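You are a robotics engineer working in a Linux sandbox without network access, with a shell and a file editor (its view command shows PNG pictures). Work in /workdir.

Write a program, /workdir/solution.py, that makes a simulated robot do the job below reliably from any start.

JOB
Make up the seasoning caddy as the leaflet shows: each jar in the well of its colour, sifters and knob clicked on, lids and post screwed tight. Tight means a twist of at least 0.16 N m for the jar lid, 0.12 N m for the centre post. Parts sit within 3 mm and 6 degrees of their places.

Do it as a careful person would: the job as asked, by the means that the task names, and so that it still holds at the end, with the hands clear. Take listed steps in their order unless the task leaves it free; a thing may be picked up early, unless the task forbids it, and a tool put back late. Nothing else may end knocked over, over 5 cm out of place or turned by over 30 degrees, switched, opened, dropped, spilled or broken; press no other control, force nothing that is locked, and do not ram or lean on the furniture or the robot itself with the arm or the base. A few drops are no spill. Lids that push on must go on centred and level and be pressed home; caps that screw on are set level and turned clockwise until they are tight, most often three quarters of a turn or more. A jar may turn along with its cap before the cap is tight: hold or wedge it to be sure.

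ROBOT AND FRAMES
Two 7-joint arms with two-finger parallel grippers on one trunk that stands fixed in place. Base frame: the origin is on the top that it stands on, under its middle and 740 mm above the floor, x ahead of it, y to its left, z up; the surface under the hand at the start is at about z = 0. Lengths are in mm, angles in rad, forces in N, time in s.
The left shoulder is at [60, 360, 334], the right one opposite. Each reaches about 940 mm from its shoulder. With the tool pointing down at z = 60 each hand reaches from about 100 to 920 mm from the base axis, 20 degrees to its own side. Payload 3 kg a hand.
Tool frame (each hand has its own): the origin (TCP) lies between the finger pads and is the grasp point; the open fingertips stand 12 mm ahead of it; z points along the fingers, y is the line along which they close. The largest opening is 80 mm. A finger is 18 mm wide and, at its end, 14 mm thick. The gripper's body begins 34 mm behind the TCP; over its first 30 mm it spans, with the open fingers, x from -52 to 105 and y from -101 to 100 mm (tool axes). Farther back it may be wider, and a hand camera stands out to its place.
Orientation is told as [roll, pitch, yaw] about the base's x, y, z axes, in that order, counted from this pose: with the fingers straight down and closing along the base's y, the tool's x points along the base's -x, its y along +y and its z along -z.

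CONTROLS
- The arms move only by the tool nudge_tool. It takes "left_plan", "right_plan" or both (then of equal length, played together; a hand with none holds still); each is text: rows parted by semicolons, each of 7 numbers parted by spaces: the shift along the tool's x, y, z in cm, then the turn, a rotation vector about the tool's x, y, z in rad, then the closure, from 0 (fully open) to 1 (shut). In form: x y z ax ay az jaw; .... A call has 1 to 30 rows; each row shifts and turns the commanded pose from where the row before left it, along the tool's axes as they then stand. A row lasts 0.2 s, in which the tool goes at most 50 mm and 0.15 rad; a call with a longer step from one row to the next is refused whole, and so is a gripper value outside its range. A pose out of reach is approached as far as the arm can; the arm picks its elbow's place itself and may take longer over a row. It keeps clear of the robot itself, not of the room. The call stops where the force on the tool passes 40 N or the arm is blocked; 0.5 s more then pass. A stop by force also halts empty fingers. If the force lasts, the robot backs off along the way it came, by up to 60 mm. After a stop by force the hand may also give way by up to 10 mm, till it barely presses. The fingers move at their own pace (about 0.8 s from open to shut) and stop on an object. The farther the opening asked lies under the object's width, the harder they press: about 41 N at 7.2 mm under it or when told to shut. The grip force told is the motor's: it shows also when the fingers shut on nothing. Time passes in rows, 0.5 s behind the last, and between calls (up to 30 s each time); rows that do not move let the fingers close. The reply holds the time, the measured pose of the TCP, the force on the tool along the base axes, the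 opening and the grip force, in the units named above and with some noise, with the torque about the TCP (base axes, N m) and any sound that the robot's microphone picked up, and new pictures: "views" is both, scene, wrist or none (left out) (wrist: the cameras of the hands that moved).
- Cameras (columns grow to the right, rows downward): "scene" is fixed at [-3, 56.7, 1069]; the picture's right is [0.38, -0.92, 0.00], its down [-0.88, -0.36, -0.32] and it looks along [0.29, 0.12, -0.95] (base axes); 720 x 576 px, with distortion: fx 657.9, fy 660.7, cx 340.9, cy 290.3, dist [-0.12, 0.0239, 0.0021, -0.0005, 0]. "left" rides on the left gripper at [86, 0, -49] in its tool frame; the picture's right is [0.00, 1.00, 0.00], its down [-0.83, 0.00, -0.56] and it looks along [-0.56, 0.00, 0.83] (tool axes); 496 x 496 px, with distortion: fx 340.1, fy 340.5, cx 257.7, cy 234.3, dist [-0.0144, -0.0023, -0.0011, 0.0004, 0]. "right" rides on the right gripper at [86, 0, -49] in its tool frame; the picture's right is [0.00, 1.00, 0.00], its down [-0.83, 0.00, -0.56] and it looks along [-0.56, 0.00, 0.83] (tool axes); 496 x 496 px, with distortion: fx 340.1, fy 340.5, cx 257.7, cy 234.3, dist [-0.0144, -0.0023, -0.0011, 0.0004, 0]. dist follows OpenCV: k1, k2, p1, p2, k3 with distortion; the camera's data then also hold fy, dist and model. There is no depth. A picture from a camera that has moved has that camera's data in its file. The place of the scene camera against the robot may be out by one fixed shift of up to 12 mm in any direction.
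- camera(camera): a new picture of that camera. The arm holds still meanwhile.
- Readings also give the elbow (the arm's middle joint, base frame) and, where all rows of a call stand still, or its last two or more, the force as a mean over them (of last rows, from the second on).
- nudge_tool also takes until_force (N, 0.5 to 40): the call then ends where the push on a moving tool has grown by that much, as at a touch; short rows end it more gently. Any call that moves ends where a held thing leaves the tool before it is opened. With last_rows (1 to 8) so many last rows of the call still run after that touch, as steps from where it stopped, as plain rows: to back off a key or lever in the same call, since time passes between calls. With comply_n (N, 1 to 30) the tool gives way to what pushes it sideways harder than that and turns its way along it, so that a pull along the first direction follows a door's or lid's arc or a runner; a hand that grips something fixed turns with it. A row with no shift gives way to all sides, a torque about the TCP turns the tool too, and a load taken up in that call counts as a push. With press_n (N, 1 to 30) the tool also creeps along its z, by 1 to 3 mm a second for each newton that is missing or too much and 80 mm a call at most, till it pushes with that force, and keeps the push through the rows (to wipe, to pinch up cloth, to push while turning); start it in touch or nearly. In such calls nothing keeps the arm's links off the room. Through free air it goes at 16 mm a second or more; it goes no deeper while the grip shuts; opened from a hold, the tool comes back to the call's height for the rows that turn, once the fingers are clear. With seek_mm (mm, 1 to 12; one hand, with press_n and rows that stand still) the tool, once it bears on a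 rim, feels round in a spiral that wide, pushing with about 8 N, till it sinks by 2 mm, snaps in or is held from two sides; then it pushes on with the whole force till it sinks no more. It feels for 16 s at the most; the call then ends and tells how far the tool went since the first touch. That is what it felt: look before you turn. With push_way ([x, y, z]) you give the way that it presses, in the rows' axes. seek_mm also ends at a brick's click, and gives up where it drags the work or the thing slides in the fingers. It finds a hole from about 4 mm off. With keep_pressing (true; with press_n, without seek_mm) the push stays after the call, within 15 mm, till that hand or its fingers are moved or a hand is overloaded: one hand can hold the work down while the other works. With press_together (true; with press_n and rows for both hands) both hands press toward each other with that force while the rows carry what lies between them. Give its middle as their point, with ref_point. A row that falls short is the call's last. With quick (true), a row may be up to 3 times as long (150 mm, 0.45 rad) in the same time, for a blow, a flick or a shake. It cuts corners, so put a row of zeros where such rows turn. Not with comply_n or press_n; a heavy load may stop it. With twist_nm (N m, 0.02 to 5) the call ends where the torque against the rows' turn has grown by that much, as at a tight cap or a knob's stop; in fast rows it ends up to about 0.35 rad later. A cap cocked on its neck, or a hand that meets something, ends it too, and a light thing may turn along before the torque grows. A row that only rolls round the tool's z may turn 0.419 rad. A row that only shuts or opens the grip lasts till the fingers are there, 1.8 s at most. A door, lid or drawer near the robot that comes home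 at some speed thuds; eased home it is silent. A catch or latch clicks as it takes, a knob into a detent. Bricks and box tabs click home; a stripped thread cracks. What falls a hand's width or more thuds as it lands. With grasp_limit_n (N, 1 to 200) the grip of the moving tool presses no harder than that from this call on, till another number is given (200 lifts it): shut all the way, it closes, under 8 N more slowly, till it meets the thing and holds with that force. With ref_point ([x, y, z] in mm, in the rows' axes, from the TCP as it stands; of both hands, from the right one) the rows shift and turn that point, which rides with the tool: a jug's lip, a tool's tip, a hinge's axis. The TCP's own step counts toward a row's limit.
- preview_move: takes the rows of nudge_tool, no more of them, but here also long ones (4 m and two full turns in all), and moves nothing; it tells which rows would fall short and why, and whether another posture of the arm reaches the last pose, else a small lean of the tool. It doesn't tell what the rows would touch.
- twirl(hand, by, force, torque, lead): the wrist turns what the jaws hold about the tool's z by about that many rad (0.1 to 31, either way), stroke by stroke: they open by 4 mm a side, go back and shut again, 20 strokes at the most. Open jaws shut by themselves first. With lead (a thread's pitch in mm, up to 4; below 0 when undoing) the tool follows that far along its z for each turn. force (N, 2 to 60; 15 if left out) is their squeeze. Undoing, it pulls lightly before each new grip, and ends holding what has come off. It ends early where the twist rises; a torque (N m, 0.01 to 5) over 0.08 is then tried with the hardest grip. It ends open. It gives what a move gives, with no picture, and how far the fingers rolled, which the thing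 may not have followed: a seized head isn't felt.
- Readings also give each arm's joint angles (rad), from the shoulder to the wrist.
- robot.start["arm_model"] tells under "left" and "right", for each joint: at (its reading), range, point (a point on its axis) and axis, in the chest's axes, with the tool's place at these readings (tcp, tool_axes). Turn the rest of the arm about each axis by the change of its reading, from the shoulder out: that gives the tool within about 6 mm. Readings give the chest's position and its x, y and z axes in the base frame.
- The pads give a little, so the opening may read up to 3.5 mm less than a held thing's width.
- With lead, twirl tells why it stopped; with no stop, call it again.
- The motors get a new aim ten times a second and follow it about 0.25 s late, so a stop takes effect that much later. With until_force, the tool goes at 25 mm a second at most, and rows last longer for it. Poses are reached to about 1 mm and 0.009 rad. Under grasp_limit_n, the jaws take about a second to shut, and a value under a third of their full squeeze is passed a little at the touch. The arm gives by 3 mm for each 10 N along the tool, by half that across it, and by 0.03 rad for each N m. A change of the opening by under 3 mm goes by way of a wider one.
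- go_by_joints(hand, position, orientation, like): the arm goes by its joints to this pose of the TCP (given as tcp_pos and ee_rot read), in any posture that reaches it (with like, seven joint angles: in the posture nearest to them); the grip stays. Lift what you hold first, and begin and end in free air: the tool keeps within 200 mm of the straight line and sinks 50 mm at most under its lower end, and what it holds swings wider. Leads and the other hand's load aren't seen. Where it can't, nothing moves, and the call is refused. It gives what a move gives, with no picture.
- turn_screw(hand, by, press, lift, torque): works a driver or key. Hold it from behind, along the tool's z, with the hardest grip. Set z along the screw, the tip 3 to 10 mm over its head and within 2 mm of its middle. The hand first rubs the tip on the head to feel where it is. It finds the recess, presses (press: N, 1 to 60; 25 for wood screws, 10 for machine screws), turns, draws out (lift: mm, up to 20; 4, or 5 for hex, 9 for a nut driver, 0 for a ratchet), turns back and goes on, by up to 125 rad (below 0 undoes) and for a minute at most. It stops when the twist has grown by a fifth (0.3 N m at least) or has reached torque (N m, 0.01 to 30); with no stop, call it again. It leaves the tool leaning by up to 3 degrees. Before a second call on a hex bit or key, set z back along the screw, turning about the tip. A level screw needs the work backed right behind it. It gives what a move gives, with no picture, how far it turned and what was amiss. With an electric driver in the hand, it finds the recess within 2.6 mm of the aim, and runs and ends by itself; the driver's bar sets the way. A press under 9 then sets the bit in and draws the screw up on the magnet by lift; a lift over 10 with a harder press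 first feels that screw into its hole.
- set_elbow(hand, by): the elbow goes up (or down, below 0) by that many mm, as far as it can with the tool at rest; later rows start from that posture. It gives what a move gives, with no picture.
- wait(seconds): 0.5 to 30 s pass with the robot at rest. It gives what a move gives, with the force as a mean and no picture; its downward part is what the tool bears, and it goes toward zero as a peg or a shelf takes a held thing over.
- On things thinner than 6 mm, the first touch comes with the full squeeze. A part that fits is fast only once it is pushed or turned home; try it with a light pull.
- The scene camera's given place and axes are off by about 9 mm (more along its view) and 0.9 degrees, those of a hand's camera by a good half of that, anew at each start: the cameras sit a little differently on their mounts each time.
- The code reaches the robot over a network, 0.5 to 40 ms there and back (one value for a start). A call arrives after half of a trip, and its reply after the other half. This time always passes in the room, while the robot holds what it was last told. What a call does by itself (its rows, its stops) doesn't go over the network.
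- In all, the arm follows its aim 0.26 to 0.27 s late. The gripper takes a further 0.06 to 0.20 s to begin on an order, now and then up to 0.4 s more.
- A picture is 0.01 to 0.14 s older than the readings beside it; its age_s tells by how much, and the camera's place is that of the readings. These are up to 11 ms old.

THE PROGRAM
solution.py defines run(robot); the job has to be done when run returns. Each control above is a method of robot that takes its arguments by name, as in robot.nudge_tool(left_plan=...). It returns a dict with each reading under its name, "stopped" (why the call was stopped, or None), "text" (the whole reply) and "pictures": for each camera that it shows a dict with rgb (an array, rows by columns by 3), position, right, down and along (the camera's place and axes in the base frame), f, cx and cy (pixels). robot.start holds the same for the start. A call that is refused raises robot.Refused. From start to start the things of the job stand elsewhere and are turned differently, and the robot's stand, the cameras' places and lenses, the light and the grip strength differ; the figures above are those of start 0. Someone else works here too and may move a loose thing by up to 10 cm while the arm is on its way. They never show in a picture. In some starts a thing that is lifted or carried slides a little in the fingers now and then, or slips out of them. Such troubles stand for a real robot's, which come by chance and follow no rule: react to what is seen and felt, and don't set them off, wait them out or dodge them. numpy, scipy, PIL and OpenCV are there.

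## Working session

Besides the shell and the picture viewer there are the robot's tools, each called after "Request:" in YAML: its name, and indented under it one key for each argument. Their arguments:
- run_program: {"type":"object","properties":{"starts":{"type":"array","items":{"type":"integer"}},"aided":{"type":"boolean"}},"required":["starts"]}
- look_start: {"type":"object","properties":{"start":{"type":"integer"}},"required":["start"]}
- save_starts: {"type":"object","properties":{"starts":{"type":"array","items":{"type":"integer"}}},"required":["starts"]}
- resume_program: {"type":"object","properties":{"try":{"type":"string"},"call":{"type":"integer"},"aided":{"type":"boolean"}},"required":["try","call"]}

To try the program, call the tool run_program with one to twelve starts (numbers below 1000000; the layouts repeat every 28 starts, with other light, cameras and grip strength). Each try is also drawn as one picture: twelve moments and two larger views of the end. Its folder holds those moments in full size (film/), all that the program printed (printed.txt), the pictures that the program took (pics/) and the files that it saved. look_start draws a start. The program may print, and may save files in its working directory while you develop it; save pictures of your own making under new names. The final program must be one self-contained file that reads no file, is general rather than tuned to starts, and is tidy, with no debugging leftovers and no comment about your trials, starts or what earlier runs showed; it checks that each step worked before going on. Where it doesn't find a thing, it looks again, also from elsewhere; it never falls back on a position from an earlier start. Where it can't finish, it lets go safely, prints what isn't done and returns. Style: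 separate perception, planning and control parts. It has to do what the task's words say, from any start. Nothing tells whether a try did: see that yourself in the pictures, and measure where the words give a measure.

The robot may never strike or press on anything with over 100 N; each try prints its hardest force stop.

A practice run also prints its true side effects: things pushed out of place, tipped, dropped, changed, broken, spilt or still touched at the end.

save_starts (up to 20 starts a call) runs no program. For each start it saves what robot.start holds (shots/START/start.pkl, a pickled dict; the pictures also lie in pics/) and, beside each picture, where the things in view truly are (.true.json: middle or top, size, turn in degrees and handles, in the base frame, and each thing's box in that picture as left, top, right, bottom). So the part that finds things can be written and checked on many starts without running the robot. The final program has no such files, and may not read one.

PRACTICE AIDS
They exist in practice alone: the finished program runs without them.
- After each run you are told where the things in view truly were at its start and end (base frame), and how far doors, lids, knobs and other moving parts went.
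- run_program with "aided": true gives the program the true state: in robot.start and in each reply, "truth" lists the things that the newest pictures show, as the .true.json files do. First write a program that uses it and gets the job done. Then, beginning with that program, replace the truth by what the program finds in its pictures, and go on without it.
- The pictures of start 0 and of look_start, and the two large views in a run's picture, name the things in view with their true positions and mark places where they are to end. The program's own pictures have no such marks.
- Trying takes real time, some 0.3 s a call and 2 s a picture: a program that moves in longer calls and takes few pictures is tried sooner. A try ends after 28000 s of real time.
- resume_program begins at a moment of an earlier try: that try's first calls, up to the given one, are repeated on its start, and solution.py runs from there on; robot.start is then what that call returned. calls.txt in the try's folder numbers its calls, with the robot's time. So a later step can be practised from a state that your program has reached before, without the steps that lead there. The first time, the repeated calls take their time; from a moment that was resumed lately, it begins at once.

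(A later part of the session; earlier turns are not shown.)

```bash
cd /workdir; cat dev/cfg.py; wc -l src/*.py; cat src/s1_shapes.py src/s2d_parts.py src/s2e_scene.py
```

```text
   147 src/s0_head.py
   231 src/s1_shapes.py
   200 src/s2a_view.py
   120 src/s2b_colour.py
   112 src/s2c_table.py
   146 src/s2d_parts.py
   210 src/s2e_scene.py
   352 src/s3_arm.py
    28 src/s4a_look.py
   416 src/s4b_plan.py
   140 src/s5_rig.py
   507 src/s6_skills.py
   113 src/s7_job.py
  2722 total


# ======================================================================================================
# The parts
# ======================================================================================================

COLOURS = ("red", "yellow", "green", "purple", "blue")      # anticlockwise round the caddy
WELL_CIRCLE, WELL_HALF, WELL_FLOOR, CADDY_TOP = 72.0, 22.8, 10.0, 27.9


def rounded_square(points, half, corner):
    """Signed distance of points from a square with rounded corners; a circle if `corner` equals `half`."""
    beyond = abs(points[..., :2]) - np.asarray(half - corner)[..., None]
    return length(np.maximum(beyond, 0)) + np.minimum(beyond.max(-1), 0) - corner


def circle(height, radius):
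    corners = int(1.6 * radius) + 5
    return place(rot_z(np.arange(corners) * TURN / corners), np.array([[radius, 0, height]]))[:, 0]


class Shape:
    """A solid of stacked rings, sampled into coloured patches and into edges.

    A ring is (z, half width, corner radius or None if round, sharp, material up to the next ring); they
    run from the middle of the foot outwards, up, and in to the middle of the top.
    """

    SIDES = 40

    def __init__(self, rings):
        sizes, sharp, materials = [], [], []
        for ring, after in zip(rings, rings[1:] + rings[-1:]):
            first, last = (np.array([z, half, corner or half]) for z, half, corner, *_ in (ring, after))
            steps = int(length((last - first)[:2]) / 7) + 1
            sizes += list(np.linspace(first, last, steps + 1)[:-1])
            sharp += [ring[3]] + [False] * (steps - 1)
            materials += [ring[4]] * steps
        z, half, corner = np.array(sizes).T[..., None]
        outer = np.flatnonzero(half > 1e-6)
        self.profile = [values[outer, 0] for values in (z + 1e-4 * np.arange(len(z))[:, None], half, corner)]
        self.height, self.half_width = z.max(), half.max()
        self.square, self.bore = bool((corner < half).any()), 0.0
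        levels = np.linspace(0, self.height, int(self.height / 8) + 3)[1:-1]
        self.balls = np.c_[levels[:, None] * UP, np.interp(levels, *self.profile[:2]) * (1.2 if self.square else 1.03)]

        angle = np.arange(self.SIDES) * TURN / self.SIDES
        outward, radius = np.c_[np.cos(angle), np.sin(angle)], half + 0 * angle
        for _ in range(8):
            radius = radius - rounded_square(radius[..., None] * outward, half, corner)
        mesh = np.dstack([radius[..., None] * outward, z + 0 * angle])
        beside = np.roll(mesh, -1, 1)
        faces = np.cross(beside[1:] - mesh[:-1], mesh[1:] - beside[:-1]) / 2
        normals = unit(faces)
        chosen = grid(range(len(faces)), range(self.SIDES)).sum(1) % 3 == 0
        self.points = ((mesh + beside)[:-1] + (mesh + beside)[1:]).reshape(-1, 3)[chosen] / 4
        self.areas = 3 * faces.reshape(-1, 3)[chosen]
        self.materials = np.repeat(materials[:-1], self.SIDES)[chosen]
        self.cloud = mesh[outer].reshape(-1, 3)

        along_rings = [mesh[1:-1], beside[1:-1], normals[:-1], normals[1:]]
        across_rings = [mesh[:-1], mesh[1:], normals, np.roll(normals, 1, 1)]
        self.edges = np.concatenate([np.stack(e, 2).reshape(-1, 4, 3) for e in (along_rings, across_rings)])
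        self.sharp = np.r_[np.repeat(sharp[1:-1], self.SIDES), np.zeros(normals[..., 0].size, bool)]

    def mark(self, corners, side=UP):
        """Adds the outline of something level that is seen from one side, above or below."""
        for first, second in zip(corners, np.roll(corners, -1, 0)):
            ends = np.linspace(first, second, int(length(second - first) / 6) + 2)
            self.edges = np.concatenate([self.edges, [[a, b, side, side] for a, b in zip(ends, ends[1:])]])
            self.sharp = np.r_[self.sharp, np.ones(len(ends) - 1, bool)]

    def hollow_out(self, bore, *circles):
        """Opens the foot to a radius; the circles (height, radius) are what shows through it."""
        self.bore = bore + 0.1
        for height, radius in ((0, bore), *circles):
            self.mark(circle(height, radius), -UP)

    def keep_edges(self, chosen):
        self.edges, self.sharp = self.edges[chosen], self.sharp[chosen]

    def paint(self, points, area, material):
        """Adds level patches of another material."""
        self.points = np.concatenate([self.points, points])
        self.areas = np.concatenate([self.areas, np.tile(UP * area / len(points), (len(points), 1))])
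        self.materials = np.r_[self.materials, [material] * len(points)]

    def contains(self, points, skin):
        """Whether points lie deeper than `skin` inside."""
        z = points[..., 2]
        half, corner = (np.interp(z + skin, self.profile[0], sizes) for sizes in self.profile[1:])
        return (rounded_square(points, half, corner) < -skin) & (z > skin) & (z < self.height - skin)

    def hides(self, points, rays):
        """Whether the shape itself is in the way of rays that leave these points on it."""
        solid = self.contains(points[:, None] + rays[:, None] * np.geomspace(2, 140, 16)[:, None], 0.3).any(1)
        at_foot = points - rays * points[:, 2:] / np.minimum(rays[:, 2:], -1e-6)
        in_hollow = (rays[:, 2] < 0) & (length(points[:, :2]) < self.bore)
        return np.where(in_hollow, length(at_foot[:, :2]) > self.bore, solid)


def jar_shape(colour):
    spice = colour + " spice"
    return Shape([(0, 0, None, False, spice), (0, 20, 4, False, spice), (1.5, 21.6, 5, False, spice),
                  (33, 21.9, 5, True, colour), (66.3, 21.9, 5, True, spice), (74, 21.3, 5, False, spice),
                  (81, 18.2, None, False, "glass"), (82.3, 19.5, None, False, "glass"),
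                  (87.6, 19.1, None, False, "glass"), (90.3, 17.2, None, False, "glass"),
                  (95.4, 17.1, None, True, "glass"), (95.4, 15, None, False, spice), (95.4, 0, None, False, spice)])


def turned_shape(*bands, sharp=()):
    """A round solid from bands of a material and its pairs of height and radius; `sharp` pairs are creases."""
    return Shape([(*pair, None, pair in sharp, material) for material, *pairs in bands for pair in pairs])


def well_pose(colour):
    """Where a jar stands in the caddy's frame."""
    return rot_z(COLOURS.index(colour) * TURN / 5) @ shift([WELL_CIRCLE, 0, WELL_FLOOR])


def caddy_shape():
    shape = turned_shape(("wood", (0, 0), (0, 112.7), (CADDY_TOP, 112.7), (CADDY_TOP, 3), (40, 3), (40, 0)))
    shape.points, shape.areas, shape.materials = shape.points[:0], shape.areas[:0], shape.materials[:0]
    shape.keep_edges(length(shape.edges[:, 0, :2]) < 4)
    balls = grid(np.arange(-108, 109, 9), np.arange(-108, 109, 9), [CADDY_TOP - 5], [6.5])
    shape.balls = balls[length(balls[:, :2]) < 108]
    square, top = np.array([[1, 1, 0], [-1, 1, 0], [-1, -1, 0], [1, -1, 0]]), CADDY_TOP - WELL_FLOOR
    for colour in COLOURS:
        well = well_pose(colour)
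        shape.mark(place(well, square * WELL_HALF + [0, 0, top]))
        shape.mark(place(well, square * [5, 17, 0] + [31, 0, top]))
        shape.paint(place(well, grid([-14, -5, 5, 14], [-14, -5, 5, 14], [3])), 1400, colour)
        shape.paint(place(well, grid([29, 33], [-12, 0, 12], [top])), 340, colour)
    return shape


def sifter_shape():
    """Its side lies in shade, so only the rims and the middle hole count as edges."""
    shape = turned_shape(("white", (0, 0)), ("shade", (0, 19.2)), ("white", (7.3, 19.4), (8.6, 18.6), (8.6, 0)),
                         sharp=[(7.3, 19.4)])
    shape.keep_edges(shape.edges[:, 0, 2] > 6)
    shape.mark(circle(8.6, 2))
    shape.mark(circle(0, 19.2), -UP)
    shape.hollow_out(17.4, (7.2, 2))
    return shape


def lid_shape():
    shape = turned_shape(("black", (0, 0), (0, 23.5), (20.6, 22.3), (20.6, 0)), sharp=[(0, 23.5), (20.6, 22.3)])
    shape.hollow_out(21.2, (18.6, 20))
    return shape


KNOB_CREASES = [(0, 7.8), (0, 13.8), (4.6, 19.2), (13.3, 19.1)]
SHAPES = {
    "caddy": caddy_shape(),
    "sifter": sifter_shape(),
    "lid": lid_shape(),
    "post": turned_shape(("brown", (0, 0), (0, 17), (6, 17), (8.2, 11), (125.3, 10.9)),
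                         ("steel", (125.3, 6), (135.5, 5.9), (136.5, 4.5), (136.5, 0)), sharp=[(125.3, 10.9)]),
    "knob": turned_shape(("hole", (0, 0)), ("brown", *KNOB_CREASES, (20, 18.8), (24, 15.9), (27, 8.8), (28.6, 3),
                                            (29, 0)), sharp=KNOB_CREASES),
    **{colour + " jar": jar_shape(colour) for colour in COLOURS}}
NEEDED = {**{name: 1 for name in SHAPES}, "sifter": 5, "lid": 5}


@dataclass(eq=False)
class Part:
    name: str
    pose: np.ndarray
    sights: list = field(default_factory=list)      # views, with depth pictures, of it where it is now
    base: "Part" = None                             # what it is mounted on
    turned: float = 0.0                             # how far it has been screwed on
    slack: bool = False                             # on its thread, but not tight yet

    @property
    def shape(self):
        return SHAPES[self.name]

    @property
    def kind(self):
        return self.name.split()[-1]

    @property
    def middle(self):
        return place(self.pose, UP[None] * self.shape.height / 2)[0]

    @property
    def stands(self):
        return lean(self.pose) < 1e-3

    @property
    def lies(self):
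        """Whether it is a long part on its side."""
        return self.kind in ("jar", "post") and lean(self.pose) > 0.8

    @property
    def floor(self):
        return self.cloud()[:, 2].min()

    def cloud(self):
        return place(self.pose, self.shape.cloud)

    def balls(self):
        return carry_balls(self.pose, self.shape.balls)

    def stack(self):
        """This part and all that it is mounted on, from the top down."""
        return [self] + (self.base.stack() if self.base else [])


@dataclass(eq=False)
class Seat:
    """Where a part of some name belongs."""
    name: str
    base: Part
    offset: np.ndarray

    @property
    def pose(self):
        return self.base.pose @ self.offset


def seats_for(kind, parts):
    """The seats for one kind of part on what is mounted so far."""
    base_kind, height = {"jar": ("caddy", 0), "sifter": ("jar", 89.0), "lid": ("sifter", -10.0),
                         "post": ("caddy", CADDY_TOP), "knob": ("post", 125.4)}[kind]
    bases = [part for part in parts if part.kind == base_kind and part.stack()[-1].kind == "caddy"]
    if kind == "jar":
        return [Seat(colour + " jar", base, well_pose(colour)) for base in bases for colour in COLOURS]
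    return [Seat(kind, base, shift(UP * height)) for base in bases]


# ======================================================================================================
# Perception: finding the parts
# ======================================================================================================

ANY_WAY = np.diag([5, 5, 4, 0.15, 0.15, 0.15])
SLIDING = np.diag([4, 4, 0.1, 0, 0, 0.1])
FROM_AFAR, FROM_CLOSE = (4, 3, 3, 2, 2), (10, 7, 5, 3, 2, 2)     # pixels within which edges are sought


def resting_ways(name):
    """The turns in which a loose part may lie, in groups that look alike; upright comes first."""
    kind = name.split()[-1]
    ways = [rot_z(np.arange(3 if SHAPES[name].square else 1) * np.pi / 6)]
    lying = rot_z(np.arange(20) * TURN / 20) @ rot_y(np.pi / 2)
    if kind in ("jar", "post"):
        ways.append(lying)
    if kind == "knob":
        ways += [rot_x([np.pi]), *lying[::2, None]]
    return ways


def likely_places(name, sights, cells, expected):
    """Where in a plan of cells (rows, columns, xy) the colours of a part show; clear and near places first."""
    material, heights = {"sifter": ("white", [12]), "lid": ("black", [20]), "knob": ("brown", [18]),
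                         "post": ("brown", [16, 70]), "caddy": ("purple", [20])}.get(
        name, (name.split()[0], [25, 52]))
    peaks = []
    for height in heights:
        points = np.dstack([cells, np.full(cells.shape[:2], height)]).reshape(-1, 3)
        total, seen = np.zeros((2, len(points)))
        for view, depth in sights:
            values, shown = sample(view, depth, place(inverse(view.pose), points), evidence(view, material))
            total += (1 + values) * shown
            seen += shown
        plan = ndimage.gaussian_filter((total / (seen + 0.5)).reshape(cells.shape[:2]), 1.0)
        best = (plan == ndimage.maximum_filter(plan, 9)) & (plan > 0.55)
        peaks += zip(plan[best], cells[best])
    places = []
    for _, cell in sorted(peaks, key=lambda peak: length(peak[1] - expected[:2]) / 700 - peak[0]):
        if all(length(cell - other) > 22 for other in places):
            places.append(cell)
    return places


def in_sight(point, sights, most):
    """The nearest of the sights that show a point."""
    seen = [place(inverse(view.pose), point[None]) for view, _ in sights]
    order = sorted(range(len(sights)), key=lambda index: length(seen[index][0]))
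    return [sights[i] for i in order if sights[i][0].shows(seen[i] * 0.85, sights[i][1])[1][0]][:most]


def is_close(view, part):
    return length(view.pose[:3, 3] - part.middle) < 330


def search_pose(name, starts, sights, floors, rng):
    """The pose of a loose part, near one of the starts, that its colours support best."""
    shape = SHAPES[name]
    centre = shift(UP * shape.height / 2)

    def drop(poses):
        lowest = (poses[:, 2, :3] @ (shape.cloud[::2] - centre[:3, 3]).T).min(1) + poses[:, 2, 3]
        return shift((np.clip(lowest, min(floors), max(floors)) - lowest)[:, None] * UP) @ poses

    def score(poses):
        return colour_score(shape, poses @ inverse(centre), sights)[0]

    rocking = 0.04 if name == "post" else 0.1
    return climb(score, drop(starts @ centre), [5, 5, 4, rocking, rocking, 0.15], rng, drop)[0] @ inverse(centre)


def grade(part, sights, spread, reaches):
    """Fits a part to its edges.  Returns how well edges and colours bear it out: above 0 it is there."""
    support = fit_edges({part: sights}, {part: spread}, reaches=reaches)[part]
    names = [name for name in SHAPES if name.endswith(part.kind)]
    scores = {name: colour_score(SHAPES[name], part.pose[None], sights) for name in names}
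    (score,), (area,) = scores[part.name]
    mistaken = any(other > score + 0.1 * area for (other,), _ in scores.values())
    return support + 0.6 * score / (area + 300) - 0.58 - mistaken


def best_fit(name, poses, sights, spread, reaches):
    """The best of the fits that begin at these poses: its grade and the part."""
    parts = [Part(name, pose) for pose in poses]
    return max(((grade(part, sights, spread, reaches), part) for part in parts), key=lambda fit: fit[0])


def face_up(part):
    """Of the directions (base axes) in which a part's flat faces look, the one that is nearest to up."""
    axes = part.pose[:3, :3].T if part.shape.square else part.pose[:3, 2:3].T
    return max(np.r_[axes, -axes], key=lambda axis: axis[2])


def levelled(part, floor, ray):
    """The pose of a part laid flat on a floor; its middle moves along a ray."""
    flat = about(part.middle, turned_onto(face_up(part), UP)) @ part.pose
    return shift(ray * (floor - place(flat, part.shape.cloud)[:, 2].min()) / ray[2]) @ flat


def at_rest(part):
    """The pose in which a part ends that is let go on a level floor."""
    return part.pose if part.lies else levelled(part, part.floor, UP)


def settle(part, floors, reaches):
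    """Fits a loose part to its sights, flat on one of the floors unless it clearly leans.  Returns its grade.

    The round knob hardly shows a lean, so at a board's edge it is never taken to be level.
    """
    ray = part.middle - part.sights[0][0].pose[:3, 3]
    rises = [0] + [floor - part.floor for floor in floors if abs(floor - part.floor) > 2]
    value, free = best_fit(part.name, [shift(ray * rise / ray[2]) @ part.pose for rise in rises], part.sights,
                           ANY_WAY, reaches)
    slant, ball = np.arccos(min(face_up(free)[2], 1)), part.kind == "knob"
    if slant < 0.6 and not (ball and len(floors) > 1):
        level = best_fit(part.name, [levelled(free, floor, ray) for floor in floors], part.sights, SLIDING,
                         reaches[-4:])
        if slant < (0.6 if ball else 0.2 if len(floors) == 1 else 0.07) or level[0] > value - 0.06:
            value, free = level
    part.pose = free.pose
    return value


def identify(name, spot, sights, floors, rng):
    """The best fit of a loose part of this name near a spot: its grade and the part."""
    sights, fits = in_sight(np.r_[spot, 25], sights, 6), [(-np.inf, None)]
    for way, turns in enumerate(resting_ways(name) if sights else []):
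        along = np.arange(-48, 49, 16) if name == "post" and way else [0]
        aside = np.arange(-24, 25, 8) if name.endswith("jar") else [-8, 0, 8]
        starts = (turns[:, None] @ shift(grid([0], [0], along) - UP * SHAPES[name].height / 2)).reshape(-1, 4, 4)
        starts = shift(grid(aside, aside, [0]) + [*spot, 0])[:, None] @ starts
        part = Part(name, search_pose(name, starts.reshape(-1, 4, 4), sights, floors, rng), sights)
        value = settle(part, floors, FROM_CLOSE if is_close(sights[0][0], part) else FROM_AFAR)
        fits.append((value - 0.05 * bool(way), part))
    return max(fits, key=lambda fit: fit[0])


def search_caddy(starts, members, sights, rng):
    """The caddy's pose that the colours support best; `members` pairs shapes with their poses in its frame."""
    def score(poses):
        return sum(colour_score(shape, poses @ offset, sights)[0] for shape, offset in members)

    rough = np.concatenate([score(chunk) for chunk in np.array_split(starts, len(starts) // 500 + 1)])
    return climb(score, starts[np.argsort(-rough)[:12]], [6, 6, 0, 0, 0, 0.1], rng, rounds=7)[0]


# ======================================================================================================
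# Perception: all that is known of the scene
# ======================================================================================================

NEAR_WALLS = np.array([700.0, 540.0, -1300.0])      # back, left, right: counted as walls till more table is seen
IN_FINGERS = np.diag([2.5, 0.3, 2.5, 0.015, 0.08, 0.015])


class Scene:
    """The table, the parts and the other things on it."""

    def __init__(self, robot_balls, rng):
        self.rng, self.table, self.parts = rng, TableMap(), []
        taken = (robot_balls[:, :2] + robot_balls[:, 3:]).max(0) + 20
        self.walls = self.near_walls = np.r_[np.maximum(NEAR_WALLS[:2], taken), NEAR_WALLS[2]]
        self.floor = self.table.heights()
        self.leaflets = self.clutter = np.zeros((0, 3))

    @property
    def caddy(self):
        return next((part for part in self.parts if part.name == "caddy"), None)

    def lacking(self, name):
        return NEEDED[name] - sum(part.name == name for part in self.parts)

    def loose(self, name):
        return [part for part in self.parts if part.name == name and not part.base]

    def open_seats(self, kind):
        return [seat for seat in seats_for(kind, self.parts)
                if not any(part.name == seat.name and part.base is seat.base for part in self.parts)]

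    def pile(self, part):
        """A part and all that is mounted on it, from the bottom up."""
        return sorted((other for other in self.parts if part in other.stack()), key=lambda other: len(other.stack()))

    def slack_parts(self):
        return [part for part in self.parts if part.slack]

    def points(self, without=()):
        """Points on everything that stands on the table."""
        return np.concatenate([self.leaflets, self.clutter] + [p.cloud() for p in self.parts if p not in without])

    def sights(self, views, without=()):
        balls = np.concatenate([np.zeros((0, 4))] + [part.balls() for part in self.parts if part not in without])
        return [(view, view.depth_with(balls)) for view in views]

    def floors_near(self, point, reach=32):
        """The heights on which a loose part may stand about here."""
        if length(point[:2] - self.caddy.pose[:2, 3]) < self.caddy.shape.half_width:
            return np.array([CADDY_TOP])
        return np.unique(self.table.lookup(self.floor, point[:2] + reach * grid([-1, 0, 1], [-1, 0, 1])))

    def free_spots(self, without=()):
        """Middles of level, empty patches of the table, and how far the nearest thing is from each."""
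        (back, left, right), cells, patch = self.table.extent(), self.table.cells[:, :2], np.ones((11, 11))
        seen = ndimage.binary_erosion(ndimage.binary_closing(self.table.floors() >= 0, patch), patch)
        level = ndimage.minimum_filter(self.floor, 11) == ndimage.maximum_filter(self.floor, 11)
        inside = ((cells > [100, right + 100]) & (cells < [back - 130, left - 130])).all(1)
        spots = np.c_[cells, self.floor.ravel()][(seen & level).ravel() & inside]
        return spots, cKDTree(np.r_[self.points(without), STAND][:, :2]).query(spots[:, :2])[0]

    def move(self, part, pose):
        """Gives a part a new pose; what is mounted on it goes along."""
        motion = pose @ inverse(part.pose)
        for other in self.pile(part):
            other.pose = motion @ other.pose

    def map_table(self, views):
        """Takes the cameras' colour casts, the table's plan and its walls from these views."""
        for cached in (colour_features, background, evidence, floor_shares):
            cached.cache_clear()
        for camera in {view.camera for view in views}:
            camera.cast = colour_cast([view for view in views if view.camera is camera])
        self.table = TableMap()
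        for view in views:
            self.table.add(view, view.fixed_depth)
        self.walls = np.r_[np.maximum(self.near_walls[:2], self.table.extent()[:2]), NEAR_WALLS[2]]
        self.floor = self.table.heights()

    def map_leaflets(self, views):
        poses = find_leaflets(views, self.table.extent(), self.rng)
        self.leaflets = np.concatenate([np.zeros((0, 3))] + [leaflet_points(pose) for pose in poses])
        for view in views:
            view.fixed_depth = view.depth_with(balls_at(self.leaflets, 8))

    def map_clutter(self, views):
        self.clutter = find_clutter(self.sights(views), self.table.extent())
        self._clear_clutter(self.parts)

    def _clear_clutter(self, parts):
        """Forgets the clutter that these parts account for."""
        for part in parts:
            self.clutter = self.clutter[cKDTree(part.cloud()[:, :2]).query(self.clutter[:, :2])[0] > 24]

    def _cells(self, around, reach):
        back, left, right = self.table.extent()
        low, high = np.array([-60, right]), np.array([back, left])
        if around is not None:
            low, high = np.maximum(low, around[:2] - reach), np.minimum(high, around[:2] + reach)
        xs, ys = (np.arange(first, max(last, first + 12), 6) for first, last in zip(low, high))
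        return grid(xs, ys).reshape(len(xs), -1, 2)

    def find_caddy(self, views):
        """Looks for the caddy anywhere in these views; tells whether it is there."""
        sights, best = self.sights(views), (0.0, None)
        for spot in likely_places("caddy", sights, self._cells(None, 0), np.array([300, 0]))[:8]:
            starts = shift(np.r_[spot, 0]) @ rot_z(np.arange(36) * TURN / 36) @ inverse(well_pose("purple"))
            starts[:, 2, 3], near = 0, in_sight(np.r_[spot, 25], sights, 6)
            caddy = Part("caddy", search_caddy(starts, [(SHAPES["caddy"], np.eye(4))], near, self.rng), near)
            best = max(best, (grade(caddy, near, SLIDING, FROM_AFAR), caddy), key=lambda fit: fit[0])
        self.parts += [best[1]] if best[1] else []
        return best[1] is not None

    def refind_caddy(self, views, reach):
        """Looks for the caddy, with its jars, within `reach` of its last place; tells whether it is there."""
        caddy = self.caddy
        jars = [part for part in self.parts if part.base is caddy and part.kind == "jar"]
        members = [(part.shape, inverse(caddy.pose) @ part.pose) for part in [caddy] + jars]
        steps = np.arange(-reach, reach + 1, 12)
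        x, y, yaw = grid(steps, steps, np.linspace(-1, 1, 7) * reach / 200).T
        sights = self.sights(views, self.pile(caddy))
        self.move(caddy, search_caddy(shift(np.c_[x, y, 0 * x]) @ caddy.pose @ rot_z(yaw), members, sights, self.rng))
        caddy.sights = self.sights(views, [caddy])
        fitted = Part("caddy", caddy.pose)
        value = grade(fitted, caddy.sights, SLIDING, FROM_CLOSE)
        self.move(caddy, fitted.pose)
        return value > 0

    def find(self, name, views, around=None, reach=0.0):
        """Looks for the lacking loose parts of a name, anywhere or within `reach` of a place.

        The farther from the caddy something lies, the better it has to match to count as a part of its kit.
        """
        sights, fits, lacking = self.sights(views), [], self.lacking(name)
        expected = self.caddy.middle if around is None else around
        for spot in likely_places(name, sights, self._cells(around, reach), expected)[:lacking + 9]:
            if sum(value > 0.5 for value, _ in fits) >= lacking:
                break
            value, part = identify(name, spot, sights, self.floors_near(spot), self.rng)
            if part and not under_stand(part.middle) and not any(overlap(part, p) for p in self.parts):
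                value -= max(0, length(part.middle - self.caddy.middle) - 620) / 400
                rivals = [fit for fit in fits if overlap(part, fit[1])]
                if all(value > fit[0] for fit in rivals):
                    fits = [fit for fit in fits if fit not in rivals] + [(value, part)]
        found = [part for value, part in sorted(fits, key=lambda fit: -fit[0])[:lacking] if value > 0.15]
        self.parts += found
        self._clear_clutter(found)
        return found

    def confirm(self, part, view):
        """Whether a close view shows a part about where it is believed to be; if so it refines the pose.

        A loose part has to match the better, the less the view is backed by earlier ones.
        """
        sights, fixed = self.sights([view], part.stack()[:-1] or [part]), part.base or part is self.caddy
        trial, floors = Part(part.name, part.pose, sights), self.floors_near(part.middle)

        def fit(reaches):
            return grade(trial, trial.sights, SLIDING, reaches) if fixed else settle(trial, floors, reaches)

        value = fit(FROM_CLOSE)
        change = length(trial.middle - part.middle)
        backed = sum(is_close(earlier, part) for earlier, _ in part.sights) > 1 and change < 5
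        if value < (0 if fixed or backed else 0.5 if change > 3 or part.kind == "knob" else 0.2):
            return False
        if part.sights and change < (1.5 if fixed else 5):
            trial.sights = sights + part.sights[:3]
            fit(FROM_AFAR)
        if not part.shape.square and part is not self.caddy:
            trial.pose[:3, :3] = (turned_onto(part.pose[:3, 2], trial.pose[:3, 2]) @ part.pose)[:3, :3]
        part.sights = trial.sights
        self.move(part, trial.pose)
        return True

    def calibrate(self, views, cameras):
        """Refines how the cameras sit, together with the places of the level parts."""
        parts = [part for part in self.parts if part.stands and part.kind in ("caddy", "sifter", "lid")]
        for part in parts:
            part.sights = in_sight(part.middle, self.sights(views, [part]), 8)
        for _ in range(2):
            fit_edges({part: part.sights for part in parts}, {part: SLIDING for part in parts}, cameras)
        for part in self.parts:
            if part is not self.caddy:
                part.sights = in_sight(part.middle, self.sights(views, [part]), 5) or part.sights
                settle(part, self.floors_near(part.middle), FROM_AFAR)


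def overlap(part, other):
    """Whether two fits claim the same room."""
    return other.shape.contains(place(inverse(other.pose), part.cloud()), 2).mean() > 0.1 or (
        length(part.middle - other.middle) < 20)


def held_pose(name, pose, view, tool, may_have_slid=True):
    """Where a view shows a part that was last held at this pose; both poses are in the tool frame.

    If it isn't clearly there, it may have slid down between the pads or swung round them.
    """
    spread, fits = np.kron(np.eye(2), tool[:3, :3]) @ IN_FINGERS, []
    down = unit(-tool[2, :3] * [1, 0, 1])
    for slide, swing in product(np.arange(0, SHAPES[name].height / 3 + 4, 5), (0, 0.25, -0.25)):
        part = Part(name, tool @ rot_y(swing) @ shift(slide * down) @ pose)
        support = fit_edges({part: [(view, view.fixed_depth)]}, {part: spread}, reaches=FROM_CLOSE)[part]
        fits.append((support - 0.15 * bool(fits), inverse(tool) @ part.pose))
        if fits[0][0] > 0.75 or not may_have_slid:
            break
    return max(fits, key=lambda fit: fit[0])[1]
```

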